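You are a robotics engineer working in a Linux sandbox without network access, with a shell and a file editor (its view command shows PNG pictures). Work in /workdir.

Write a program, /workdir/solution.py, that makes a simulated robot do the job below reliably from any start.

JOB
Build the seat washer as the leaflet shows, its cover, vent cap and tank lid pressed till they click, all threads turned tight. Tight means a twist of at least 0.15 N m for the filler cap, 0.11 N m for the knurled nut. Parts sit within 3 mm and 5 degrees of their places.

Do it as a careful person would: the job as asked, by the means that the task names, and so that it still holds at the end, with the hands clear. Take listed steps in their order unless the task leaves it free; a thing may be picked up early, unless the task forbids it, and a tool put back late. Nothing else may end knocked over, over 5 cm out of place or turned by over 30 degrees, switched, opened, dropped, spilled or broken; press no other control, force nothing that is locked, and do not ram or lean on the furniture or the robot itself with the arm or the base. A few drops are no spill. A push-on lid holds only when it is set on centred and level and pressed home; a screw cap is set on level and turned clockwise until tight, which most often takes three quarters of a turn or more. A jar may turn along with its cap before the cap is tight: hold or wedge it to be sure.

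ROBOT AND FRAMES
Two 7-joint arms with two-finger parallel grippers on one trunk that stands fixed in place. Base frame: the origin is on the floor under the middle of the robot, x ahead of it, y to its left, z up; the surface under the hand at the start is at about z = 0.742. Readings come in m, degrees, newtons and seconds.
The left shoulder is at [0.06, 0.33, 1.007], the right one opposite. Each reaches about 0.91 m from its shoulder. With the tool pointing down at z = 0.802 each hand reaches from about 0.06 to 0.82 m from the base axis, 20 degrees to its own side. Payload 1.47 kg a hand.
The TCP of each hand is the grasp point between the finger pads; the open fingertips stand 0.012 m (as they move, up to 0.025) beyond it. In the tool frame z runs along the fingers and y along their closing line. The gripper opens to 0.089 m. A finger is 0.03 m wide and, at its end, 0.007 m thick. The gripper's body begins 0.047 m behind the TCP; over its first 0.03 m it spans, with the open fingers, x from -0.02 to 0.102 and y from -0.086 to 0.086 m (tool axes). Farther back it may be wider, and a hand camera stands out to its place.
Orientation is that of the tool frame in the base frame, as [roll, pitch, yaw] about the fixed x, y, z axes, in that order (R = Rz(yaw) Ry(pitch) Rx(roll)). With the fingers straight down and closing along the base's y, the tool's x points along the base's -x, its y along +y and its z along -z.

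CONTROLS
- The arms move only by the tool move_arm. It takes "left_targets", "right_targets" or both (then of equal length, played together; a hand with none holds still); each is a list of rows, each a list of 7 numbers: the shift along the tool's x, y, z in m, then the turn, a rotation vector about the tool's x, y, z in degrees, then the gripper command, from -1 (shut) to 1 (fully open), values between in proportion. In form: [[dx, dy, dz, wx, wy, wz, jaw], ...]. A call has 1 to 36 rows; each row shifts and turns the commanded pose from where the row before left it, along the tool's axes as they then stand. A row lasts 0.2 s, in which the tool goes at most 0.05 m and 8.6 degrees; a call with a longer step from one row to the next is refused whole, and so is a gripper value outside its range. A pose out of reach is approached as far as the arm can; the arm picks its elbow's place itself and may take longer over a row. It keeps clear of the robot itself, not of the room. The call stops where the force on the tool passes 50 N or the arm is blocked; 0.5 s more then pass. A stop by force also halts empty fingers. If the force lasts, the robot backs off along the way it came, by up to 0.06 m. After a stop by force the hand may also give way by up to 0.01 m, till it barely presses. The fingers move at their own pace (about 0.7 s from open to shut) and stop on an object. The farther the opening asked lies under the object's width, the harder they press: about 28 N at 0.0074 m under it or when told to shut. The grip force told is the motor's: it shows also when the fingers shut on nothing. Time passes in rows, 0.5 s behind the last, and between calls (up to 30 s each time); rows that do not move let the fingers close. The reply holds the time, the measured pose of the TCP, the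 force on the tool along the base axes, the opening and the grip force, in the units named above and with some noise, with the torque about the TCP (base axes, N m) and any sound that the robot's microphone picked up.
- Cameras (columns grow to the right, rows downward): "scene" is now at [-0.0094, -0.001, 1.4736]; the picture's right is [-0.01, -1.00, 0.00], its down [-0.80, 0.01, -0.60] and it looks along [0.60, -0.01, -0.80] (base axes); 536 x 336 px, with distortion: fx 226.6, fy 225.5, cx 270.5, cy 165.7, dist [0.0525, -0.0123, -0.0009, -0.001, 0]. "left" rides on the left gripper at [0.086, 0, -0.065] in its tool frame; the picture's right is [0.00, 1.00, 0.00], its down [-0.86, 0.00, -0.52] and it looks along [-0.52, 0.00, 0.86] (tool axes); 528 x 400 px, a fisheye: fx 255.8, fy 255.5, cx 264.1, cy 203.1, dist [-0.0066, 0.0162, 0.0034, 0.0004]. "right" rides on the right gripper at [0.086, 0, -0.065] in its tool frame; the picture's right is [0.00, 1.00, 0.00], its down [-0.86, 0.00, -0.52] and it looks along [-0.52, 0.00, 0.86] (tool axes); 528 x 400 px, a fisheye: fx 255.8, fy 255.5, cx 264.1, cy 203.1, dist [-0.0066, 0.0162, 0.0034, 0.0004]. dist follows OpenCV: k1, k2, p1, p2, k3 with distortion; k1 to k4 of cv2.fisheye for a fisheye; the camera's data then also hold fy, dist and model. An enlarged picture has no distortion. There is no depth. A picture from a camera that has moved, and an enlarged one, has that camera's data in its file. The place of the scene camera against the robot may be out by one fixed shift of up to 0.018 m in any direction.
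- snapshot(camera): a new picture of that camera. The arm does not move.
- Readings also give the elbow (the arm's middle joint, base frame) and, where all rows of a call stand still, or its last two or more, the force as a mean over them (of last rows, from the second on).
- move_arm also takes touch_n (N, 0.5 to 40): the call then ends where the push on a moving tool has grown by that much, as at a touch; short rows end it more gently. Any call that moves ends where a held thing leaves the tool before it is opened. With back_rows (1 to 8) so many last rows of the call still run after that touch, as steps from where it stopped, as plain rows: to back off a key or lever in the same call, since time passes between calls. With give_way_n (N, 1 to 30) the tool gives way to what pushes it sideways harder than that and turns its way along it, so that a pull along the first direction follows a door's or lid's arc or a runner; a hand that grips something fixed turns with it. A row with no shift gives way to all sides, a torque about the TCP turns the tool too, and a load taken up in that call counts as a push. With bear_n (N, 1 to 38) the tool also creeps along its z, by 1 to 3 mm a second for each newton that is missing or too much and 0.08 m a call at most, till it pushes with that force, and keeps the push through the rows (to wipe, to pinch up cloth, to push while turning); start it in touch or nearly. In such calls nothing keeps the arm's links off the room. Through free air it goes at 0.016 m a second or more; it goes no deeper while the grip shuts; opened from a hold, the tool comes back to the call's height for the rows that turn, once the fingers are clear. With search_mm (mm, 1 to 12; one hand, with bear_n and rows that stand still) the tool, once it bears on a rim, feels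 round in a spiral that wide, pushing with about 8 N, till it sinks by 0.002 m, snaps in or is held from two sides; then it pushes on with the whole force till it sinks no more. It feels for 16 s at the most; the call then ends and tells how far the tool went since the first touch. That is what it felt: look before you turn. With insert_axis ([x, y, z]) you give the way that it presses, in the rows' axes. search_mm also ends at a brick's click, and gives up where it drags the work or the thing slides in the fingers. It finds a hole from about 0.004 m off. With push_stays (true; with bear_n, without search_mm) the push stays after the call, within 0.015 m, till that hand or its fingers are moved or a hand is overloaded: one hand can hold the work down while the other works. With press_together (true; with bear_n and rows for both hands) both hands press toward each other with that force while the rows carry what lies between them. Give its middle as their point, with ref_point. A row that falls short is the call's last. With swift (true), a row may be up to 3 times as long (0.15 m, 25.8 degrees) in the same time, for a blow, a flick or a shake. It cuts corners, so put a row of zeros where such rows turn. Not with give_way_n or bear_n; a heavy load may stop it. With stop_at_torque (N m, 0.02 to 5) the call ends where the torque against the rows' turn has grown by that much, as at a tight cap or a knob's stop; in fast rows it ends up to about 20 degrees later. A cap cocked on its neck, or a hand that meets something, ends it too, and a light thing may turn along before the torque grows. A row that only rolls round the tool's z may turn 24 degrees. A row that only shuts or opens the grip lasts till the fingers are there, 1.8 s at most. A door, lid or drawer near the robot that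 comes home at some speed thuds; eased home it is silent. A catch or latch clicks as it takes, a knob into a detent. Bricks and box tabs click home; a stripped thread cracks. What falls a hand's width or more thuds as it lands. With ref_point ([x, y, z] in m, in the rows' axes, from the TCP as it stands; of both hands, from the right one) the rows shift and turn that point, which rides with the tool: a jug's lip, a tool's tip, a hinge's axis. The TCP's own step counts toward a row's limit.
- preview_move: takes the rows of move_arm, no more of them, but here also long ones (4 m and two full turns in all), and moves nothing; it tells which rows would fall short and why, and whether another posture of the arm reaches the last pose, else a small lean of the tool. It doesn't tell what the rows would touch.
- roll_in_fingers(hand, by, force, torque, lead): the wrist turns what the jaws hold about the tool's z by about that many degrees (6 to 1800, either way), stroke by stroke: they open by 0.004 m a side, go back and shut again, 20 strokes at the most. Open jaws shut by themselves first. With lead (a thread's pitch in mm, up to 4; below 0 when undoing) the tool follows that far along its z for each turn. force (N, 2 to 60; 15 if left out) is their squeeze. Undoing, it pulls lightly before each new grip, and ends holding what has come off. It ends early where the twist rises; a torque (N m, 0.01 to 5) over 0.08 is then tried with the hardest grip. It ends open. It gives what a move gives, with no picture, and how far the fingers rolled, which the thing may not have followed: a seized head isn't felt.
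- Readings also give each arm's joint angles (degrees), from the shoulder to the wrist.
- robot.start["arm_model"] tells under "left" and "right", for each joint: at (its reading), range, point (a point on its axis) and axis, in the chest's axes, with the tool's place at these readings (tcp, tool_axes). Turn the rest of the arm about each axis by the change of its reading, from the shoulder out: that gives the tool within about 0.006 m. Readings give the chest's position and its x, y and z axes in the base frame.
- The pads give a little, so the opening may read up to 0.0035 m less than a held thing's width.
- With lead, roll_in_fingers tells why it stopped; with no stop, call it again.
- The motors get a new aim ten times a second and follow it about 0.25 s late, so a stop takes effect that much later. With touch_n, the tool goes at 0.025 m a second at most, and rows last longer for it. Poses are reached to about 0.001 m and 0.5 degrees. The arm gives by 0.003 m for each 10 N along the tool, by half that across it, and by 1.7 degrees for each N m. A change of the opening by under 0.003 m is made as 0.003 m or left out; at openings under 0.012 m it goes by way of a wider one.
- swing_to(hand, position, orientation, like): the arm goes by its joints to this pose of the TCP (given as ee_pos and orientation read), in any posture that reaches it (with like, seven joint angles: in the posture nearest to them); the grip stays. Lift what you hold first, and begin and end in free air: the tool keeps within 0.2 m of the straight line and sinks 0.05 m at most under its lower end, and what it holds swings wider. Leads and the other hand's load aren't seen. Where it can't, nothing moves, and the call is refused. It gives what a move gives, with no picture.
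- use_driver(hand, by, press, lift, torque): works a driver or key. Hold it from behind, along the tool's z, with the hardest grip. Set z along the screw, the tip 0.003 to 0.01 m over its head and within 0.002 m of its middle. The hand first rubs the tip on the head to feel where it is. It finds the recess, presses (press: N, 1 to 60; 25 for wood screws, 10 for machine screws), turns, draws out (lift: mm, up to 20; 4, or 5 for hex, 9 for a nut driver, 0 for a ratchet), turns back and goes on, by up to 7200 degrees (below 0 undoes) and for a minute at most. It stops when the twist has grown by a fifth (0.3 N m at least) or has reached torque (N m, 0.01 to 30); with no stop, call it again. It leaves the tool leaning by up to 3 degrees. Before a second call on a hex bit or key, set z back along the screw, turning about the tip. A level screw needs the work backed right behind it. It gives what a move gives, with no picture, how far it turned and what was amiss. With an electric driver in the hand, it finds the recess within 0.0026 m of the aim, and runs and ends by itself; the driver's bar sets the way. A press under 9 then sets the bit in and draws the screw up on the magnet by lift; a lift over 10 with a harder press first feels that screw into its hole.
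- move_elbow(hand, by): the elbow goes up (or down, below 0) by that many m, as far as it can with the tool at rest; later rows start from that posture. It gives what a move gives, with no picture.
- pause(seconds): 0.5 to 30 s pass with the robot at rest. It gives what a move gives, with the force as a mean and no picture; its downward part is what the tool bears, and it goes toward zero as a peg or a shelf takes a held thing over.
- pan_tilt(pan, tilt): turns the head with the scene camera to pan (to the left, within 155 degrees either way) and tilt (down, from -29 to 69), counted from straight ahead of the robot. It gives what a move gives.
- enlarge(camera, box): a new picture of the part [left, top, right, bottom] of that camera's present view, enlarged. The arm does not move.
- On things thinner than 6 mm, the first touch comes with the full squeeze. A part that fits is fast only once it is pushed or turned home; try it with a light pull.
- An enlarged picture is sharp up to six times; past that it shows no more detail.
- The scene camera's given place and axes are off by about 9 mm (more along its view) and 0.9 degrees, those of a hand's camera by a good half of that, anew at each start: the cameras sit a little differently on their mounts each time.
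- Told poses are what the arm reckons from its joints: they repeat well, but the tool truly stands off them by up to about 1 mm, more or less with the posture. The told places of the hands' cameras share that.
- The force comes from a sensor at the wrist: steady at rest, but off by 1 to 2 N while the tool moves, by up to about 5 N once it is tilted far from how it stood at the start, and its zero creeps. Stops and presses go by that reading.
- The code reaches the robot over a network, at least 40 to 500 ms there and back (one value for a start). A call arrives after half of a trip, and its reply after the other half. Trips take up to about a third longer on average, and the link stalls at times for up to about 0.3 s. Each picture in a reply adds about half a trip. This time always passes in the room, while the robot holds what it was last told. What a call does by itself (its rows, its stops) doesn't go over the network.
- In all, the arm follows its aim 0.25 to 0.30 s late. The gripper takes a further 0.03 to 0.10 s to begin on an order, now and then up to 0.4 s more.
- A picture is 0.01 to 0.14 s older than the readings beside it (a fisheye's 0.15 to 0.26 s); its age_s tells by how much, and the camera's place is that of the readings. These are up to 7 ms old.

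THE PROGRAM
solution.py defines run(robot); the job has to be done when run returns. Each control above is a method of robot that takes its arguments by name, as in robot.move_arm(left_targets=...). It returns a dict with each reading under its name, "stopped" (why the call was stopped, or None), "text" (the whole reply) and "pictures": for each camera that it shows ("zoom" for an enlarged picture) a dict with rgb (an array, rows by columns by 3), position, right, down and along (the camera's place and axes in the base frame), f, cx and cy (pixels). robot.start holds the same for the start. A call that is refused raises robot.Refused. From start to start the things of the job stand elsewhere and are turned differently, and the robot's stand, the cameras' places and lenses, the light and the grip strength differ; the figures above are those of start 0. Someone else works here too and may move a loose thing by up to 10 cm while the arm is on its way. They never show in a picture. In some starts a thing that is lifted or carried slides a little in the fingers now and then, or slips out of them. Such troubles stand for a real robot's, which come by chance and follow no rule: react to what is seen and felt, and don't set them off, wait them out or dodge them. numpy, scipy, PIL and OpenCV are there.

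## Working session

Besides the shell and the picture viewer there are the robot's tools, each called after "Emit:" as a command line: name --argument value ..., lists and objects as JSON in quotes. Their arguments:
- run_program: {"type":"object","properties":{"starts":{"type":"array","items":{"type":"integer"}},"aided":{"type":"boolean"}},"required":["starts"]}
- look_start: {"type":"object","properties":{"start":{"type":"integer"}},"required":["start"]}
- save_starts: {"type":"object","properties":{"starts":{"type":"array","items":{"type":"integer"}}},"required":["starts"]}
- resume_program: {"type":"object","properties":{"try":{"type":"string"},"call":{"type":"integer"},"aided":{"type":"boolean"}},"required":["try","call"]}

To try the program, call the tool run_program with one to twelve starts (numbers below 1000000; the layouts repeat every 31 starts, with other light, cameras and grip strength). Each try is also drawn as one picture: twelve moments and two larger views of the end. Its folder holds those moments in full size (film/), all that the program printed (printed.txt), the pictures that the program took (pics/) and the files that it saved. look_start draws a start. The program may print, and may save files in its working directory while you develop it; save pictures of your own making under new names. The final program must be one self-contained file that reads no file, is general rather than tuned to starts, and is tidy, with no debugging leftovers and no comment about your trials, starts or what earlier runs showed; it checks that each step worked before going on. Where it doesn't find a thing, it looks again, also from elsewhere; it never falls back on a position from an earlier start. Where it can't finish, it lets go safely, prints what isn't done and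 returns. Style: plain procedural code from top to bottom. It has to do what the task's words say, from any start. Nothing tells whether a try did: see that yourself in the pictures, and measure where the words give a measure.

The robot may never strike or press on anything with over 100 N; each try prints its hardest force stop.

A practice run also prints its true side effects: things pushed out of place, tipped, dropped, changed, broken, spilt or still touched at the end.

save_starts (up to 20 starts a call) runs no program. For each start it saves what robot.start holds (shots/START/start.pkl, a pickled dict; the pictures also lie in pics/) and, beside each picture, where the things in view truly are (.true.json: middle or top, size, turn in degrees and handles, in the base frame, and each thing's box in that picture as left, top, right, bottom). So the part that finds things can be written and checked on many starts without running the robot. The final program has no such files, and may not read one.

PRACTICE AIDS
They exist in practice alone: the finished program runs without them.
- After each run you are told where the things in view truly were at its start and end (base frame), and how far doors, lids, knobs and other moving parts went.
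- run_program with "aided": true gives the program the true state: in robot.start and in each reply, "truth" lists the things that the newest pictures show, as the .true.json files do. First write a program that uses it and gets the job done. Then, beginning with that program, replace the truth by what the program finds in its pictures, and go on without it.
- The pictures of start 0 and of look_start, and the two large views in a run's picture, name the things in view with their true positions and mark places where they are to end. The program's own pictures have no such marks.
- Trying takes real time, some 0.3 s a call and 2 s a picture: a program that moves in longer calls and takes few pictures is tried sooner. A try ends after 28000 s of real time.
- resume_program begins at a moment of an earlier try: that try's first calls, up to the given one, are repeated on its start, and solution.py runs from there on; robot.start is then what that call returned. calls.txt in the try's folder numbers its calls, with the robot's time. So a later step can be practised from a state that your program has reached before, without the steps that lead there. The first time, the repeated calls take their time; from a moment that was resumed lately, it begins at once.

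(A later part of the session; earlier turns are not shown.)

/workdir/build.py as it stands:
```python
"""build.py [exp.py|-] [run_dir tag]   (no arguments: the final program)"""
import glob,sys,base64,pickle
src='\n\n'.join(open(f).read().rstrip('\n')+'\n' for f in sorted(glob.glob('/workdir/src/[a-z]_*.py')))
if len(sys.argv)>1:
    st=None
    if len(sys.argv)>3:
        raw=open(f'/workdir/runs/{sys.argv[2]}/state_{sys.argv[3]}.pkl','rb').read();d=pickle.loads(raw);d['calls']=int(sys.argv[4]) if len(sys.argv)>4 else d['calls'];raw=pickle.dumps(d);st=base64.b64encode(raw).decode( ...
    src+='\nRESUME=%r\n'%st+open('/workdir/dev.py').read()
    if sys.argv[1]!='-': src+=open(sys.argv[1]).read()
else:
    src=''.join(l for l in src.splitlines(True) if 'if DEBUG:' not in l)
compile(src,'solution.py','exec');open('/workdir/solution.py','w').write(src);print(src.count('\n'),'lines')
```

```bash
cd /workdir; cat src/a_geometry.py src/b_models.py src/b_steps.py
```

```text
"""Builds the seat washer in the order of its leaflet.

Every part has a small model of solids, edges and colours. The hand cameras are
first calibrated on their own fingers, then the models are matched to pictures
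to find the parts, to see how a part sits in the fingers and where it must go.
Lengths are in mm and angles in degrees; a pose is a 4 x 4 matrix.
"""
from collections import namedtuple
from itertools import product

import cv2
import numpy as np
from scipy.spatial.transform import Rotation

X, Y, Z = np.eye(3)
FLOOR = 742   # the height of the table


# ---------------------------------------------------------------- poses

def shift(x=0.0, y=0.0, z=0.0):
    pose = np.eye(4)
    pose[:3, 3] = x, y, z
    return pose


def turn(vector, about=(0, 0, 0)):
    """A turn by a rotation vector about a point."""
    pose = np.eye(4)
    pose[:3, :3] = Rotation.from_rotvec(vector, degrees=True).as_matrix()
    pose[:3, 3] = about - pose[:3, :3] @ about
    return pose


def inverse(pose):
    return np.linalg.inv(pose)


def carry(pose, points):
    return np.asarray(points, float) @ pose[:3, :3].T + pose[:3, 3]


def turn_of(pose):
    return Rotation.from_matrix(pose[:3, :3]).as_rotvec(degrees=True)


def unit(vector):
    return vector / (np.linalg.norm(vector, axis=-1, keepdims=True) + 1e-12)


def wrap(angle):
    return (angle + 180) % 360 - 180


def bearing(vector):
    return np.degrees(np.arctan2(vector[1], vector[0]))


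def angle_between(a, b):
    return np.degrees(np.arccos(np.clip(unit(a) @ unit(b), -1, 1)))


def lean_of(pose):
    return angle_between(pose[:3, 2], Z)


def lying(pose):
    return lean_of(pose) > 30


def levelled(pose):
    """The pose with its z axis set upright."""
    return shift(*pose[:3, 3]) @ turn(Z * bearing(pose[:3, 0]))


# ---------------------------------------------------------------- shapes

def tube(radius, low, high, wall=999, at=(0, 0)):
    return [1, *at, radius, radius, low, high, wall]


def block(half_x, half_y, low, high, wall=999, at=(0, 0)):
    return [0, *at, half_x, half_y, low, high, wall]


def distance(solids, points):
    """Signed distance of points from a union of tubes and blocks."""
    is_round, x, y, half_x, half_y, low, high, wall = np.asarray(solids, float).T
    dx = np.abs(points[..., :1] - x)
    dy = np.abs(points[..., 1:2] - y)
    side = np.where(is_round > 0, np.hypot(dx, dy) - half_x, corner(dx - half_x, dy - half_y))
    side = np.maximum(side, -side - wall)
    return corner(side, np.maximum(low - points[..., 2:], points[..., 2:] - high)).min(-1)


def corner(a, b):
    return np.hypot(np.maximum(a, 0), np.maximum(b, 0)) + np.minimum(np.maximum(a, b), 0)


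def ring(radius, z, count=36, at=(0, 0)):
    """Edge samples, each a point and the edge's direction there."""
    a = (np.arange(count) + 0.5) * 2 * np.pi / count
    return np.c_[at[0] + radius * np.cos(a), at[1] + radius * np.sin(a), np.full(count, z),
                 -np.sin(a), np.cos(a), np.zeros(count)]


def line(a, b, count):
    a, b = np.array(a, float), np.array(b, float)
    share = np.linspace(0, 1, count + 2)[1:-1, None]
    return np.c_[a + share * (b - a), np.tile(unit(b - a), (count, 1))]


def oblong(half_x, half_y, z, count=10, at=(0, 0), cut=0):
    x, y = at
    sides = []
    for s in (-1, 1):
        sides.append(line((x - half_x + cut, y + s * half_y, z), (x + half_x - cut, y + s * half_y, z), count))
        sides.append(line((x + s * half_x, y - half_y + cut, z), (x + s * half_x, y + half_y - cut, z), count))
    return np.vstack(sides)


def posts(half_x, half_y, low, high, count=6):
    return np.vstack([line((s * half_x, t * half_y, low), (s * half_x, t * half_y, high), count)
                      for s in (-1, 1) for t in (-1, 1)])


# ---------------------------------------------------------------- the parts
# A part's frame has its origin in the middle of its foot and z up. "walls" are
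# round walls (radius, low, high and, if off the axis, x and y), whose outline depends on the point of view.

def shape(solids, edges, walls=()):
    solids, walls = np.array(solids, float), [(*wall, 0, 0)[:5] for wall in walls]
    return {"solids": solids, "edges": np.vstack(edges), "walls": walls, "height": solids[:, 6].max(),
            "radius": np.where(solids[:, 0] > 0, solids[:, 3] + np.hypot(solids[:, 1], solids[:, 2]),
                               np.hypot(*(np.abs(solids[:, 1:3]) + solids[:, 3:5]).T)).max()}


def span(model):
    """The radius of a ball round a shape's middle that holds all of it."""
    return np.hypot(model["radius"], np.abs(model["solids"][:, 5:7] - model["height"] / 2).max())


def lowest(model, pose):
    return carry(pose, model["edges"][:, :3])[:, 2].min()


def bulk_of(kind):
    """The middle of a part's bulk."""
    return Z * {"motor": 27, "clean": 47, "strainer": 17, "lid": 9.5}.get(kind, SHAPES[kind]["height"] / 2)


def turned_over(kind, pose):
    return pose @ turn(Y * 180, bulk_of(kind))


def right_way_up(kind, pose):
    """The same pose with the upper end for the top, if the part has no top or bottom."""
    return turned_over(kind, pose) if kind in EITHER_WAY and pose[2, 2] < 0 else pose


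def joined(parts):
    """One shape made of several, each given with the place of its foot; all but the first lend it few edge samples."""
    strides = [1] + [max(len(model["edges"]) // 50, 1) for model, _ in parts[1:]]
    return shape(np.vstack([model["solids"] + (0, x, y, 0, 0, z, z, 0) for model, (x, y, z) in parts]),
                 [model["edges"][::stride] + (*place, 0, 0, 0) for (model, place), stride in zip(parts, strides)],
                 [np.add(wall, (0, z, z, x, y)) for model, (x, y, z) in parts for wall in model["walls"]])


CLEAN_SIDE, DIRTY_SIDE, HOLDER, SWITCH = (-94, 0), (94, 0), (0, -52), (0, 50)
POCKETS = (CLEAN_SIDE, DIRTY_SIDE)
OBLONG = ("clean", "waste", "lid", "nozzle")    # the other parts are round
EITHER_WAY = ("seal", "nut", "foam", "float")   # these have no top or bottom

SHAPES = {
    "base": shape(
        [block(135, 70, 0, 24), tube(25.1, 22, 48, 3), tube(14, 22, 45.5, 3.6, HOLDER), block(14, 9, 22, 30, at=SWITCH)]
        + [block(34, 51, 22, 48, 3.8, at) for at in POCKETS] + [tube(5, 22, 31.5, at=at) for at in POCKETS]
        + [block(30, 5, 22, 32, at=(at[0], y)) for at in POCKETS for y in (-42.4, 42.4)],
        [oblong(135, 69.8, 22.6, 14, cut=12), ring(22.7, 48.2), ring(24.95, 48.2),
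         ring(10.3, 44.9, 20, HOLDER), ring(14, 46, 20, HOLDER)]
        + [oblong(30.1, 47.1, 48, 12, at) for at in POCKETS] + [oblong(33.9, 50.7, 48, 12, at) for at in POCKETS]
        + [ring(4.55, 31.6, 16, at) for at in POCKETS]),
    "seal": shape([tube(12.9, 0, 8.5, 7)], [ring(13, 8.4, 48), ring(5.9, 7.6), ring(13, 0.7)], [(13, 1, 8.4)]),
    "boot": shape([tube(21.3, 1.3, 36, 2.7), tube(19.7, 0, 4)],
                  [ring(21.4, 35.85, 60), ring(18.2, 34.9, 48), ring(21.4, 1.35, 48)], [(21.4, 2, 35)]),
    "motor": shape([tube(16, 0, 2), tube(17.8, 1.9, 54), tube(6, 54, 56.5), tube(2.9, 56, 81)],
                   [ring(17.8, 52.6, 48), ring(6, 54.5, 20), ring(3, 79.7, 12), ring(17.85, 8, 48), ring(18, 2.1), ring(16, 0, 24)],
                   [(17.8, 2, 8), (17.7, 8, 52), (3, 58, 79)]),
    "impeller": shape([tube(23.4, 0, 12, 20)],
                      [ring(23.55, 12, 60), ring(11.9, 11.4), ring(8.1, 12, 24), ring(3.4, 11.6, 16), ring(23.55, 0.6),
                       ring(3.6, 0, 12)]),
    "nut": shape([tube(10.8, 0, 13, 7.4)], [ring(10.9, 13, 48), ring(3.4, 12.6, 24), ring(10.85, 0.4)], [(10.8, 0, 13)]),
    "cover": shape([tube(28.9, 0, 96.5, 3), tube(25.8, 96, 104, 3.5), tube(26, 92, 95)],
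                   [ring(25.9, 104, 48), ring(22.6, 104, 48), ring(28.8, 96.2, 48), ring(28.6, 0.5, 48), ring(26, 0, 24)]
                   + [ring(r, 96.8, 16) for r in (18.6, 16.5, 13.95, 11.9, 9.3, 7.25)],
                   [(28.9, 1, 88), (28.9, 88, 96), (25.85, 98, 103.5)]),
    "foam": shape([tube(21.9, 0, 16.8), tube(20.6, 16, 18)], [ring(22, 16.8, 60), ring(22, 1.2)], [(22, 1, 16)]),
    "vent": shape([tube(29.4, 0, 22), tube(28.3, 21, 23)],
                  [ring(29.5, 22, 48), ring(29.5, 0), ring(26.3, 0)]
                  + [ring(r, 23.4, 20) for r in (21.1, 18.8, 15.8, 13.5, 10.55, 8.25)], [(29.55, 1, 22)]),
    "clean": shape([block(29.2, 46.2, 0, 94.4), tube(16, 94, 114, 4)],
                   [oblong(29.2, 46.15, 94.1, 12, cut=3), oblong(29, 46.15, 1.2, 6, cut=3), posts(29, 45.7, 2, 93),
                    ring(16.05, 114.2), ring(12, 113.2), ring(16.1, 96.8)], [(16.1, 97, 114)]),
    "strainer": shape([tube(9.2, 0, 2), tube(11.1, 1.9, 15), tube(15.4, 14.7, 22.4), tube(14.8, 22, 23)],
                      [ring(15.5, 22.4, 48), ring(15.55, 14.6), ring(11.35, 14.6, 24), ring(11.25, 1.8, 24), ring(9.3, -0.1, 24)]
                      + [ring(r, 23.2, 20) for r in (11, 9.8, 8.25, 7.05)], [(15.4, 15, 22), (11.25, 2, 14)]),
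    "cap": shape([tube(20.8, 0.8, 23), tube(20, 0, 24)],
                 [ring(19.8, 24, 24), ring(20.95, 22.7, 60), ring(20.8, 0.6, 60), ring(20, 0, 24), ring(16.6, 0)], [(20.9, 1, 23)]),
    "waste": shape([block(29.2, 46.2, 0, 96, 2.8), tube(6.7, 0, 69), tube(4.5, 69, 87)],
                   [oblong(29.2, 46.2, 95.9, 12), oblong(26.3, 43.4, 96, 8), oblong(29.1, 46.1, 0.5, 6),
                    oblong(29.2, 46.2, 3.4, 8), posts(29.15, 46.1, 2, 95), ring(4.5, 87, 16)], [(4.5, 70, 86)]),
    "float": shape([tube(14.9, 0, 18, 9.7)], [ring(15, 17.85, 48), ring(5.2, 16.9), ring(15, 1.2)], [(15, 0, 18)]),
    "lid": shape([block(26, 43, 0, 7), block(29, 45.6, 7, 11.1), block(7.6, 25.4, 11, 26.3)],
                 [oblong(29.35, 46.65, 10.1, 18, cut=2), oblong(7.55, 25.45, 26.3, 8, cut=2), oblong(8.2, 26.35, 12, 6, cut=2),
                  oblong(26, 43, 0, 3)]),
    "nozzle": shape([tube(9.5, 0, 45), block(18, 7.7, 45, 62), block(26.6, 7.7, 62, 79), block(25, 4.1, 79, 87.5)],
                    [oblong(25, 4, 87.7, 8), oblong(25.2, 4.3, 80.5, 8), oblong(26.9, 7.8, 78.1, 6, cut=2), ring(9.75, 0.5, 20)]
                    + [line((s * 9.8, t * 7.7, 45), (s * 27, t * 7.7, 72.4), 6) for s in (-1, 1) for t in (-1, 1)],
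                    [(9.7, 1, 40)]),
    "stand": shape([tube(22.2, 0, 5), tube(15, 5, 26.5, 4.5)], [ring(22.2, 4.7), ring(15, 26.4), ring(10.5, 26.4)],
                   [(15, 6, 26)]),
}


# ---------------------------------------------------------------- the hand

FULLY_OPEN = 88.8
CAMERA_MOUNT = np.array([[0, -0.8558, -0.5173, 86.3], [1, 0, 0, 0], [0, -0.5173, 0.8558, -64.4], [0, 0, 0, 1]])
FINGER_OFFSET = shift(-0.18, 0.15, -1.1) @ turn((0, 0.3, 0.14))   # where the fingers' outline lies against the tool


def fingertip(gap):
    """How far the fingertips stand beyond the TCP; the linkage swings them out as they close."""
    return np.sqrt(55 ** 2 - (gap / 2 - 9) ** 2) - 29.9


def hand_shape(gap):
    """The fingers and the body as the hand's own camera sees them."""
    tip, edges = fingertip(gap), []
    solids = [block(20, 50, -120, -47), block(37, 50, -300, -77), block(13, 18, -110, -73, at=(-41, 0))]
    for s in (-1, 1):
        pad = s * gap / 2
        solids += [block(15.5, 3.5, tip - 38, tip, at=(0, pad + s * 3.5)),
                   block(7, 4, tip - 38, tip - 8, at=(0, pad + s * 10.5)),
                   block(15, 18, tip - 70, tip - 35, at=(0, pad + s * 18))]
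        edges += [line((14.32, pad + s * 3, tip), (14.32, pad + s * 6.5, tip), 8),
                  line((15.65, pad + s * 7.03, tip - 2), (15.65, pad + s * 7.03, tip - 13), 10),
                  line((12, pad, tip - 1), (-12, pad, tip - 1), 12),
                  line((-14.38, pad, tip - 3.5), (-14.38, pad, tip - 31.5), 12)]
        if gap < 30:
            edges += [line((6.73, pad + s * 14.29, tip - 10.5), (6.73, pad + s * 14.29, tip - 23.5), 8),
                      line((13.37, pad + s * 0.2, tip - 1), (13.37, pad + s * 1.6, tip - 1), 3)]
    return shape(solids, edges)


def hand_balls(gap):
    """Balls (x, y, z, radius) that fill the hand: fingers, linkage, body, wrist and camera."""
    tip, balls = fingertip(gap), []
    for s in (-1, 1):
        pad = s * gap / 2
        balls += [(x, pad + s * 3.5, tip - z, 3.5) for x in (-12.5, -4, 4, 12.5) for z in (3.5, 14, 26)]
        balls += [(x, pad + s * 10, tip - z, 4.5) for x in (-3, 3) for z in (13, 25)]
        balls += [(x, pad + s * y, tip - z, r) for x in (-7, 7) for y, z, r in ((9, 41, 9), (19, 52, 10), (30, 62, 12))]
        balls += [(x, s * y, -62, 15) for x in (-6, 6) for y in (12, 36)] + [(0, s * 13, -110, 38)]
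    balls += [(0, 0, -150, 42), (0, 0, -195, 44), (0, 0, -247, 62), (88, 0, -68, 19), (60, 0, -90, 10), (-41, 0, -88, 19)]
    return np.array(balls)


# ---------------------------------------------------------------- the leaflet
# Each step: the part, what it sits on, its place there, how far above that place it first meets
# anything and how far above it comes to rest, the push that gets it there, and how it is made fast.

Step = namedtuple("Step", "name parent place entry rest push fastening")
STEPS = [
    Step("first seal", "base", (*CLEAN_SIDE, 24), 8, 0, 6, None),
    Step("second seal", "base", (*DIRTY_SIDE, 24), 8, 0, 6, None),
    Step("boot", "base", (0, 0, 24), 26, 0, 8, None),
    Step("motor", "boot", (0, 0, 4.2), 32, 0, 10, None),
    Step("impeller", "motor", (0, 0, 57.9), 24, 0, 8, None),
    Step("nut", "motor", (0, 0, 69.8), 12, 5.7, 4, "thread"),
    Step("cover", "base", (0, 0, 24), 86, 1.5, 10, "click"),
    Step("foam", "cover", (0, 0, 96), 7, 0, 4, None),
    Step("vent", "cover", (0, 0, 96.3), 18, 1.5, 10, "click"),
    Step("clean", "base", (*CLEAN_SIDE, 32.7), 16, 0, 10, None),
    Step("strainer", "clean", (0, 0, 99), 15, 0, 5, None),
    Step("cap", "clean", (0, 0, 102), 21, 9, 5, "thread"),
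    Step("waste", "base", (*DIRTY_SIDE, 32.7), 16, 0, 10, None),
    Step("float", "waste", (0, 0, 66), 31, 0, 4, None),
    Step("lid", "waste", (0, 0, 90), 7, 1, 10, "click"),
    Step("nozzle", "base", (*HOLDER, 24), 23, 0, 8, None),
]
```

```bash
cd /workdir; cat src/c_vision.py src/d_motion.py
```

```text
# ---------------------------------------------------------------- matching models to pictures
# A picture is an enlarged (pinhole) view with the camera's pose and the hand it rides on.

def pixels(picture, points):
    local = carry(inverse(picture["camera"]), points)
    return local[..., :2] / np.maximum(local[..., 2:], 1.0) * picture["f"] + picture["centre"]


def sample(image, at):
    at = np.asarray(at, np.float32)
    flat = at.reshape(-1, at.shape[-2], 2)
    found = [cv2.remap(image, flat[k:k + 30000], None, cv2.INTER_LINEAR, borderMode=cv2.BORDER_REPLICATE)
             for k in range(0, len(flat), 30000)]
    return np.concatenate(found).reshape(at.shape[:-1] + image.shape[2:])


def in_frame(picture, at):
    return ((at > 3) & (at < np.array(picture["rgb"].shape[1::-1]) - 4)).all(-1)


def pixels_per_mm(picture, point):
    return picture["f"] / max(carry(inverse(picture["camera"]), point)[2], 30)


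def develop(picture):
    """Adds a smoothed copy with the shadows lifted, and its level of noise."""
    tone = cv2.GaussianBlur(16 * np.sqrt(picture["rgb"].astype(np.float32) + 8), (0, 0), 0.8)
    noise = np.median(np.linalg.norm(np.diff(tone, axis=1), axis=2))
    return dict(picture, tone=tone, noise=max(noise, 0.6), fields={})


def unhidden(points, eye, model, pose, margin):
    """Which points are seen from the eye past a body, found by marching along the lines of sight."""
    points, eye = carry(inverse(pose), points), carry(inverse(pose), eye)
    ray, length = unit(eye - points), np.linalg.norm(eye - points, axis=1)
    to_middle = Z * model["height"] / 2 - points
    nearest = np.clip((to_middle * ray).sum(1), 0, length)
    size = span(model)
    live = np.flatnonzero(np.linalg.norm(to_middle - nearest[:, None] * ray, axis=1) < size)
    seen, gone = np.ones(len(points), bool), np.full(len(points), 0.8)
    for _ in range(45):
        if not len(live):
            break
        gap = distance(model["solids"], points[live] + ray[live] * gone[live, None])
        seen[live[gap < margin]] = False
        gone[live] += np.maximum(gap, 0.7)
        live = live[(gap >= margin) & (gone[live] < np.minimum(length[live] - 20, nearest[live] + size))]
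    return seen


def thinned(at, cell):
    """The indices of pixels that leave one in each cell of a grid."""
    return np.unique(np.round(at / cell) @ (1, 4096), return_index=True)[1]


def outline(picture, model, pose, others):
    """The model's edge samples that the picture should show; if it gives a spacing, no closer together than that."""
    eye = picture["camera"][:3, 3]
    edges = [model["edges"]]
    for radius, low, high, x, y in model["walls"]:
        local = carry(inverse(pose), eye) - (x, y, 0)
        if np.hypot(*local[:2]) > 1.5 * radius:
            for s in (-1, 1):
                a = np.arctan2(local[1], local[0]) + s * np.arccos(radius / np.hypot(*local[:2]))
                foot = radius * np.array([np.cos(a), np.sin(a), 0]) + (x, y, 0)
                edges.append(line(foot + Z * low, foot + Z * high, int(np.clip((high - low) / 3, 3, 20))))
    edges = np.vstack(edges)
    edges = edges[in_frame(picture, pixels(picture, carry(pose, edges[:, :3])))]
    if others is None:
        return edges
    edges = edges[unhidden(carry(pose, edges[:, :3]), eye, model, pose, -0.35)]
    for body, place in [(hand_shape(picture["gap"]), picture["tool"] @ FINGER_OFFSET), *others]:
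        edges = edges[unhidden(carry(pose, edges[:, :3]), eye, body, place, -0.1)]
    if "spacing" in picture:
        cell = picture["spacing"] * pixels_per_mm(picture, pose[:3, 3])
        return edges[thinned(pixels(picture, carry(pose, edges[:, :3])), cell)]
    return edges


def edge_normals(picture, pose, edges):
    at = pixels(picture, carry(pose, edges[:, :3]))
    along = unit(pixels(picture, carry(pose, edges[:, :3] + 0.1 * edges[:, 3:])) - at)
    return at, along[:, ::-1] * (1, -1)


def edge_field(picture, level):
    """The direction of edges (as a doubled angle) in the picture made smaller by 2 ** (level / 2).

    If the picture has a gate, only edges beside it count.
    """
    if level not in picture["fields"]:
        factor = 2 ** (-level / 2)
        small = cv2.resize(picture["tone"], None, fx=factor, fy=factor, interpolation=cv2.INTER_AREA)
        dx, dy = cv2.Sobel(small, -1, 1, 0) / 8, cv2.Sobel(small, -1, 0, 1) / 8
        xx, yy, xy = (dx * dx).sum(2), (dy * dy).sum(2), (dx * dy).sum(2)
        field = np.dstack([xx - yy, 2 * xy]) / (xx + yy + 25 + 4 * np.median(xx + yy))[..., None]
        field[[0, -1]], field[:, [0, -1]] = 0, 0
        if "gate" in picture:
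            field *= cv2.dilate(cv2.resize(picture["gate"], field.shape[1::-1], interpolation=cv2.INTER_AREA), None)[..., None]
        picture["fields"][level] = cv2.GaussianBlur(field, (0, 0), 0.7), factor
    return picture["fields"][level]


def sweep(pictures, model, poses, shifts, step, others=()):
    """Tries each pose with each shift and returns the one whose edges run most like the pictures', with its score."""
    best = (0, poses[0])
    for pose in poses:
        total, count = np.zeros(len(shifts)), 1
        for picture in pictures:
            edges = outline(picture, model, pose, others)
            if len(edges) < 8:
                continue
            cell = step * pixels_per_mm(picture, carry(pose, Z * model["height"]))
            field, factor = edge_field(picture, max(0, int(round(2 * np.log2(cell / 1.3)))))
            at, normal = edge_normals(picture, pose, edges)
            apart = thinned(at, 1.5 * cell)
            wanted = np.c_[normal[:, 0] ** 2 - normal[:, 1] ** 2, 2 * normal[:, 0] * normal[:, 1]][apart]
            points, moves = carry(inverse(picture["camera"]) @ pose, edges[apart, :3]), shifts @ picture["camera"][:3, :3]
            x, y, z = (np.add.outer(moves[:, k], points[:, k], dtype=np.float32) for k in range(3))
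            zoom, centre = np.float32(picture["f"] * factor) / z, np.float32((picture["centre"] + 0.5) * factor - 0.5)
            found = cv2.remap(field, x * zoom + centre[0], y * zoom + centre[1], cv2.INTER_LINEAR)
            total += found.reshape(len(shifts), -1) @ np.float32(wanted.ravel())
            count += len(apart)
        if total.max() / np.sqrt(count) > best[0]:
            best = (total.max() / np.sqrt(count), shift(*shifts[total.argmax()]) @ pose)
    return best


def grid(step, *spans):
    """Shifts on a grid; each span is a direction and how far to go along it either way."""
    shifts = np.zeros((1, 3))
    for direction, reach in spans:
        count = int(np.ceil(reach / step))
        shifts = (shifts[:, None] + np.arange(-count, count + 1)[:, None] * step * direction).reshape(-1, 3)
    return shifts


def nearest_edges(picture, at, normal, window):
    """For each sample: how far along its normal the likeliest edge lies, in pixels, and its strength."""
    steps = np.arange(-np.ceil(window) - 1, np.ceil(window) + 1.1, 0.5)
    spots = at[:, None] + normal[:, None] * steps[:, None]
    along = normal[:, None, ::-1] * (1, -1)
    profile = sum(sample(picture["tone"], spots + k * along) for k in (-1.2, 0, 1.2)) / 3
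    slope, steps = np.linalg.norm(profile[:, 2:] - profile[:, :-2], axis=2), steps[1:-1]
    peaks = (slope[:, 1:-1] > slope[:, :-2]) & (slope[:, 1:-1] >= slope[:, 2:])
    merit = peaks * np.minimum(slope[:, 1:-1], 25) ** 0.7 * np.exp(-1.5 * (steps[1:-1] / window) ** 2)
    rows, k = np.arange(len(at)), merit.argmax(1) + 1
    before, top, after = slope[rows, k - 1], slope[rows, k], slope[rows, k + 1]
    between = 0.25 * (before - after) / np.minimum(before - 2 * top + after, -1e-6)
    return steps[k] + np.clip(between, -0.25, 0.25), top * (merit.max(1) > 0) / picture["noise"]


def refine(views, pose, slack, others=(), axes=np.eye(3), expected=None, windows=(1.5, 1.0, 0.6, 0.4, 0.4)):
    """Fits a pose to the edges in views, which are pairs of a picture and a model.

    slack tells how far the pose may stray from the expected one: three shifts along
    the axes and three turns about them. Returns the pose, the share of the model's
    edges that were found, and how many were in view.
    """
    expected = pose if expected is None else expected
    middle = Z * views[0][1]["height"] * 0.7
    share, count = 0.0, 0
    for window in windows:
        pivot, rows, found = carry(pose, middle), [], []
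        for picture, model in views:
            edges = outline(picture, model, pose, others)
            if not len(edges):
                continue
            scale = pixels_per_mm(picture, pivot)
            at, normal = edge_normals(picture, pose, edges)
            miss, strength = nearest_edges(picture, at, normal, max(window * scale, 1.5))
            points = carry(pose, edges[:, :3])
            moves = [np.broadcast_to(a, points.shape) for a in axes.T] + [np.cross(np.radians(a), points - pivot) for a in axes.T]
            slopes = np.array([((pixels(picture, points + 0.01 * m) - at) * normal).sum(1) * 100 for m in moves]).T
            scatter = np.hypot(0.3, 0.1 * scale)
            rows.append(np.c_[slopes / scatter, miss / scatter, np.clip((strength - 1.5) / 3, 0, 1)])
            found.append((strength > 2.2) & (np.abs(miss) < 2.5 * scatter))
        if not rows:
            return pose, 0.0, 0
        rows, found = np.vstack(rows), np.concatenate(found)
        share, count = found.mean(), len(found)
        slopes, miss, trust = rows[:, :6], rows[:, 6], rows[:, 7] * min(1, 60 / count)
        strayed = np.r_[(pivot - carry(expected, middle)) @ axes, turn_of(pose @ inverse(expected)) @ axes]
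        stiffness, change = 1 / np.square(slack), np.zeros(6)
        for _ in range(6):
            weight = trust / (1 + ((miss - slopes @ change) / (1 + 2 * window)) ** 2) ** 2
            change = np.linalg.solve(slopes.T * weight @ slopes + np.diag(stiffness),
                                     slopes.T * weight @ miss - stiffness * strayed)
        pose = shift(*axes @ change[:3]) @ turn(axes @ change[3:], pivot) @ pose
    return pose, share, count


# ---------------------------------------------------------------- moving the arms

SIDE = {"left": 1, "right": -1}
HIGH = 250    # the height over the table at which an empty hand travels
OVER_ALL = 130   # the height at which it clears any loose part
now = {}      # the robot, its last reply, the cameras' mounts, the openings asked for, what is held, what is fast
things = {}   # name -> kind, pose and whether it has been fitted to the washer


class Trouble(Exception):
    """A step went wrong and has to be tried afresh."""


class Impasse(Exception):
    """The job can't be finished."""


def call(control, **arguments):
    reply = getattr(now["robot"], control)(**arguments)
    if "clock" in reply:
        now["reply"] = reply
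    sounds = str(reply.get("heard") or "")
    now["catches"] += sounds.count("snap") - sounds.count("pop")
    if "snap" in sounds and now["step"] in CLICKS:
        now["fast"].add(now["step"])
    return reply


def aim(hand):
    """The pose that the hand was last told, which its rows count from; it follows that more truly than it reads."""
    told = now["told"].get(hand)
    return told if told is not None and miss(hand, told) < 1.6 else tool(hand)


def tool(hand):
    pose = shift(*np.array(now["reply"][hand + "_ee_pos"]) * 1000)
    pose[:3, :3] = Rotation.from_euler("xyz", now["reply"][hand + "_orientation"], degrees=True).as_matrix()
    return pose


def opening(hand):
    return now["reply"][hand + "_finger_gap"] * 1000


def shoulder(hand):
    return np.array([60, 330 * SIDE[hand], 1007])


def pointing(heading, tilt):
    """The fingers down with the camera toward the heading, and tilted to point that way."""
    return turn(Z * heading) @ turn(-Y * tilt) @ turn(X * 180)


def to_wrist(hand, poses):
    return poses[..., :3, 3] - 247 * poses[..., :3, 2] - shoulder(hand)


def outward(hand, poses):
    """The bearing of the wrist from the shoulder."""
    return bearing(to_wrist(hand, poses).T)


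def wrist_roll(hand, poses):
    """How far the hand is rolled from the middle of its range, where the camera faces outward."""
    return wrap(bearing(poses[..., :3, 1].T) + 90 - outward(hand, poses))


def spare_reach(hand, poses):
    along, wrist = poses[..., :3, 2], to_wrist(hand, poses)
    height = (wrist * along).sum(-1)
    return 648.9 - np.hypot(np.linalg.norm(wrist - height[..., None] * along, axis=-1) - 76, height)


def leaned(hand, pose):
    """The pose, leaned outward about the TCP as far as it takes to reach it."""
    axis = np.cross(unit((pose[:3, 3] - shoulder(hand)) * (1, 1, 0)), Z)
    for _ in range(40):
        if spare_reach(hand, pose) > 6:
            break
        pose = turn(axis, pose[:3, 3]) @ pose
    return pose


def roll_between(hand, start, end):
    """The turn about the upright from one pose to another, the way round that keeps the wrist off its stop."""
    roll = wrist_roll(hand, end) - wrist_roll(hand, start) + outward(hand, end) - outward(hand, start)
    return roll if abs(wrap(roll)) > 40 else wrap(roll)


def between(hand, start, end, share):
    roll = roll_between(hand, start, end)
    pose = turn(Z * roll * share) @ turn(turn_of(turn(-Z * roll) @ end @ inverse(start)) * share) @ start
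    pose[:3, 3] = start[:3, 3] + share * (end[:3, 3] - start[:3, 3])
    return pose


def way(hand, start, end, step, bend):
    """The poses of the rows from start to end, at most step and bend apart."""
    count = int(max(np.linalg.norm(end[:3, 3] - start[:3, 3]) / step, abs(roll_between(hand, start, end)) / bend)) + 1
    while True:
        poses = [start] + [leaned(hand, between(hand, start, end, k / count)) for k in range(1, count)] + [end]
        if count > 100 or all(np.linalg.norm(turn_of(b @ inverse(a))) < bend for a, b in zip(poses, poses[1:])):
            return poses[1:]
        count += 1


def row(hand, change=np.eye(4)):
    jaw = np.clip(2 * now["asked"][hand] / FULLY_OPEN - 1, -1, 1)
    return [float(value) for value in (*change[:3, 3] / 1000, *turn_of(change), jaw)]


def move(hand, *goals, step=45, bend=8.4, rest=0, **options):
    """Moves through the goals, then rests for some rows. Returns the reply."""
    poses = [aim(hand)]
    for goal in goals:
        poses += way(hand, poses[-1], goal, step, bend)
    rows = [row(hand, inverse(a) @ b) for a, b in zip(poses, poses[1:])] + [row(hand)] * rest
    for first in range(0, len(rows), 36):
        reply = call("move_arm", **{hand + "_targets": rows[first:first + 36]}, **options)
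        if reply["stopped"]:
            break
    now["told"][hand] = None if reply["stopped"] else poses[-1]
    return reply


def miss(hand, goal):
    """How far the tool is from the goal, counting a degree as a millimetre."""
    change = inverse(tool(hand)) @ goal
    return np.linalg.norm(np.r_[change[:3, 3], turn_of(change)])


def go(hand, *goals, step=45, within=2, **options):
    """Moves through free air and makes sure that the tool has come that near the last goal."""
    for _ in range(3):
        stopped = move(hand, *goals, step=step, rest=2, **options)["stopped"]
        if now["held"] and not holding(now["held"].hand, now["held"].pinch):
            raise Trouble("it slipped out of the fingers")
        if stopped and "left the tool" not in stopped:
            now["lost"] = "base"
            raise Trouble("the arm was stopped on its way")
        if not stopped:
            goals = goals[-1:]
            if miss(hand, goals[0]) < within:
                return
    if miss(hand, goals[-1]) > within + 2:
        raise Trouble("the arm can't reach there")


def lower(hand, *goals):
    """Lowers the open fingers, feeling for what might be in their way."""
    move(hand, *goals, step=5, rest=2, touch_n=5)
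    if miss(hand, goals[-1]) > 3:
        raise Trouble("the fingers met something")


def holding(hand, pinch):
    least = max(pinch.width - pinch.squeeze - 1, 0.65 * pinch.width - 2)
    return least < opening(hand) < pinch.width + 3 and now["reply"][hand + "_grasp_force"] > 0.5


def grip(hand, *gaps):
    """Sets the fingers to one opening after the other and lets them come to rest."""
    rows = []
    for now["asked"][hand] in gaps:
        rows += [row(hand)] * 2
    call("move_arm", **{hand + "_targets": rows + [row(hand)]})


def take_hold(hand, pinch, gently=True):
    """Shuts the fingers on something; gently, they first slow down just short of it."""
    gap = pinch.width - pinch.squeeze
    grip(hand, *([max(pinch.width + 2, 13), gap] if gently else [gap]))
    for _ in range(3):
        if now["reply"]["stopped"] or not holding(hand, pinch):   # they may not have come to rest yet
            grip(hand, gap)
    if not holding(hand, pinch):
        grip(hand, max(pinch.width, opening(hand)) + 8)
        raise Trouble("the fingers missed it")


def raised(pose, by):
    return shift(z=by) @ pose


def at_height(hand, pose, height):
    return leaned(hand, raised(pose, FLOOR + height - pose[2, 3]))


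def withdraw(hand):
    """Takes the empty hand straight up to where it can travel."""
    if tool(hand)[2, 3] < FLOOR + HIGH - 10:
        height = max(HIGH, tool(hand)[2, 3] - FLOOR + 60)
        go(hand, leaned(hand, raised(tool(hand), 60)), at_height(hand, tool(hand), height), within=20)


def swing_to(hand, pose):
    """Swings the hand by its joints to a pose, with the elbow up. Returns whether the arm found a way."""
    like = [-SIDE[hand] * outward(hand, pose), -10, 0, 100, 0, 60, SIDE[hand] * wrist_roll(hand, pose)]
    orientation = Rotation.from_matrix(pose[:3, :3]).as_euler("xyz", degrees=True)
    try:
        call("swing_to", hand=hand, position=(pose[:3, 3] / 1000).tolist(), orientation=orientation.tolist(),
             like=[float(angle) for angle in like])
    except now["robot"].Refused:
        return False
    now["told"][hand] = pose
    return True


def swing(hand, pose):
    """Takes the empty hand high over the table to a pose, if need be in several stages."""
    withdraw(hand)
    for share in (0.5, 0.35, 0.65, 0.2):
        if swing_to(hand, pose):
            return
        swing_to(hand, leaned(hand, between(hand, tool(hand), pose, share)))
    go(hand, pose)


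def park(hand):
    pose = shift(380, 500 * SIDE[hand], FLOOR + 300) @ pointing(0, 14)
    if miss(hand, pose) > 30:
        swing(hand, pose)


def other(hand):
    return "left" if hand == "right" else "right"


def take_turn(hand):
    """Gets the other hand out of this one's way."""
    park(other(hand))
```

```bash
cd /workdir; cat t8.py; ls runs | tail -30; cat /tmp/s0 /tmp/s1
```

```text
exec(open('dv.py').read())
R=sorted(os.path.basename(f) for f in glob.glob('runs/03[456]*')+glob.glob('runs/026*') if f[-8:]!='_start37')
if sys.argv[1] in '01': R=R[int(sys.argv[1])::2]
else: R=sys.argv[1:]
_search=search
def search(P,k,*a):
    m,pose=_search(P,k,*a);M[k]=min(M.get(k,1),m);return m,pose
def find_fallen(name,*a): out.append('LEFT:%s %.2f'%(name,M[kind_of(name)]))
for s in R:
    P,T=surveypics(s);t0=time.time()
    P=[develop(dict(p,rgb=p['rgb'][:436])) for p in P];it=iter(P+P)
    overview=lambda *a:next(it)
    things.clear();out=[];M={};survey()
    for n,th in things.items():
            k=th['kind'];pose=th['pose']
            c=[t for t in T if TRUE[t['name']]==k]
            e=''
            if c:
                t=min(c,key=lambda t:np.linalg.norm(np.array(t['centre'])*1000-middle_of(n)));d=np.linalg.norm(np.array(t['centre'][:2])*1000-middle_of(n)[:2])
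                if d>6:e+=' D%.0f'%d
                if k in('base','clean','waste','lid','nozzle'):
                    a=wrap(bearing(pose[:3,0])-t['yaw']) if k=='base' else wrap(2*(bearing(pose[:3,0])-t['yaw']))/2
                    if abs(a)>3.5:e+=' A%.0f'%a
                if k=='cover' and t['tilt']>45 and abs(wrap(bearing(pose[:3,2])-t['yaw']))>4:e+=' ax%.0f/%.0f'%(bearing(pose[:3,2]),t['yaw'])
            if e or M[k]<.43:out.append('%s:%.2f%s'%(k[:5],M[k],e))
    t1=time.time();mv=[bool(keep_track(p)) for p in P[2:4]]
    print(s,'%.0fs'%(t1-t0),len(things),' '.join(out),'MOVED' if any(mv) else '',flush=True)
    pickle.dump((things,now['area']),open('/tmp/found_%s.pkl'%s,'wb'))
038_start94
038_start97
039_start12
039_start41
039_start43
039_start93
040_start0
040_start1
040_start10
040_start13
040_start2
040_start3
040_start4
040_start5
040_start6
040_start7
040_start8
040_start9
041_start16
041_start17
041_start18
041_start19
041_start20
041_start21
041_start22
041_start23
041_start24
041_start25
041_start26
041_start27
036_start62 036_start64 036_start66 036_start68 035_start39 038_start41 036_start74 035_start14 041_start16 041_start18 041_start20 041_start22 041_start24 041_start26036_start63 035_start34 035_start36 036_start69 036_start71 038_start42 035_start13 036_start15 041_start17 041_start19 041_start21 041_start23 041_start25 041_start27
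```

```bash
cd /workdir; export OMP_NUM_THREADS=1; python3 build.py - && (timeout 400 python3 t8.py 041_start16 041_start18 041_start20 041_start22 041_start24 041_start26 > /tmp/t8a.txt 2>&1 & timeout 400 python3 t8.py 041_start17 041_start19 041_start21 041_start23 041_start25 041_start27 > /tmp/t8b.txt 2>&1; wait); cat /tmp/t8a.txt /tmp/t8b.txt
```

```text
2182 lines
041_start16 20s 18 waste:0.39 
041_start18 12s 18  
041_start20 12s 18  
041_start22 13s 18 cover:0.42 
041_start24 12s 18  
041_start26 13s 18  
041_start17 13s 18  
041_start19 13s 18  
041_start21 15s 18  
041_start23 13s 18  
041_start25 14s 18  
041_start27 12s 18  
```

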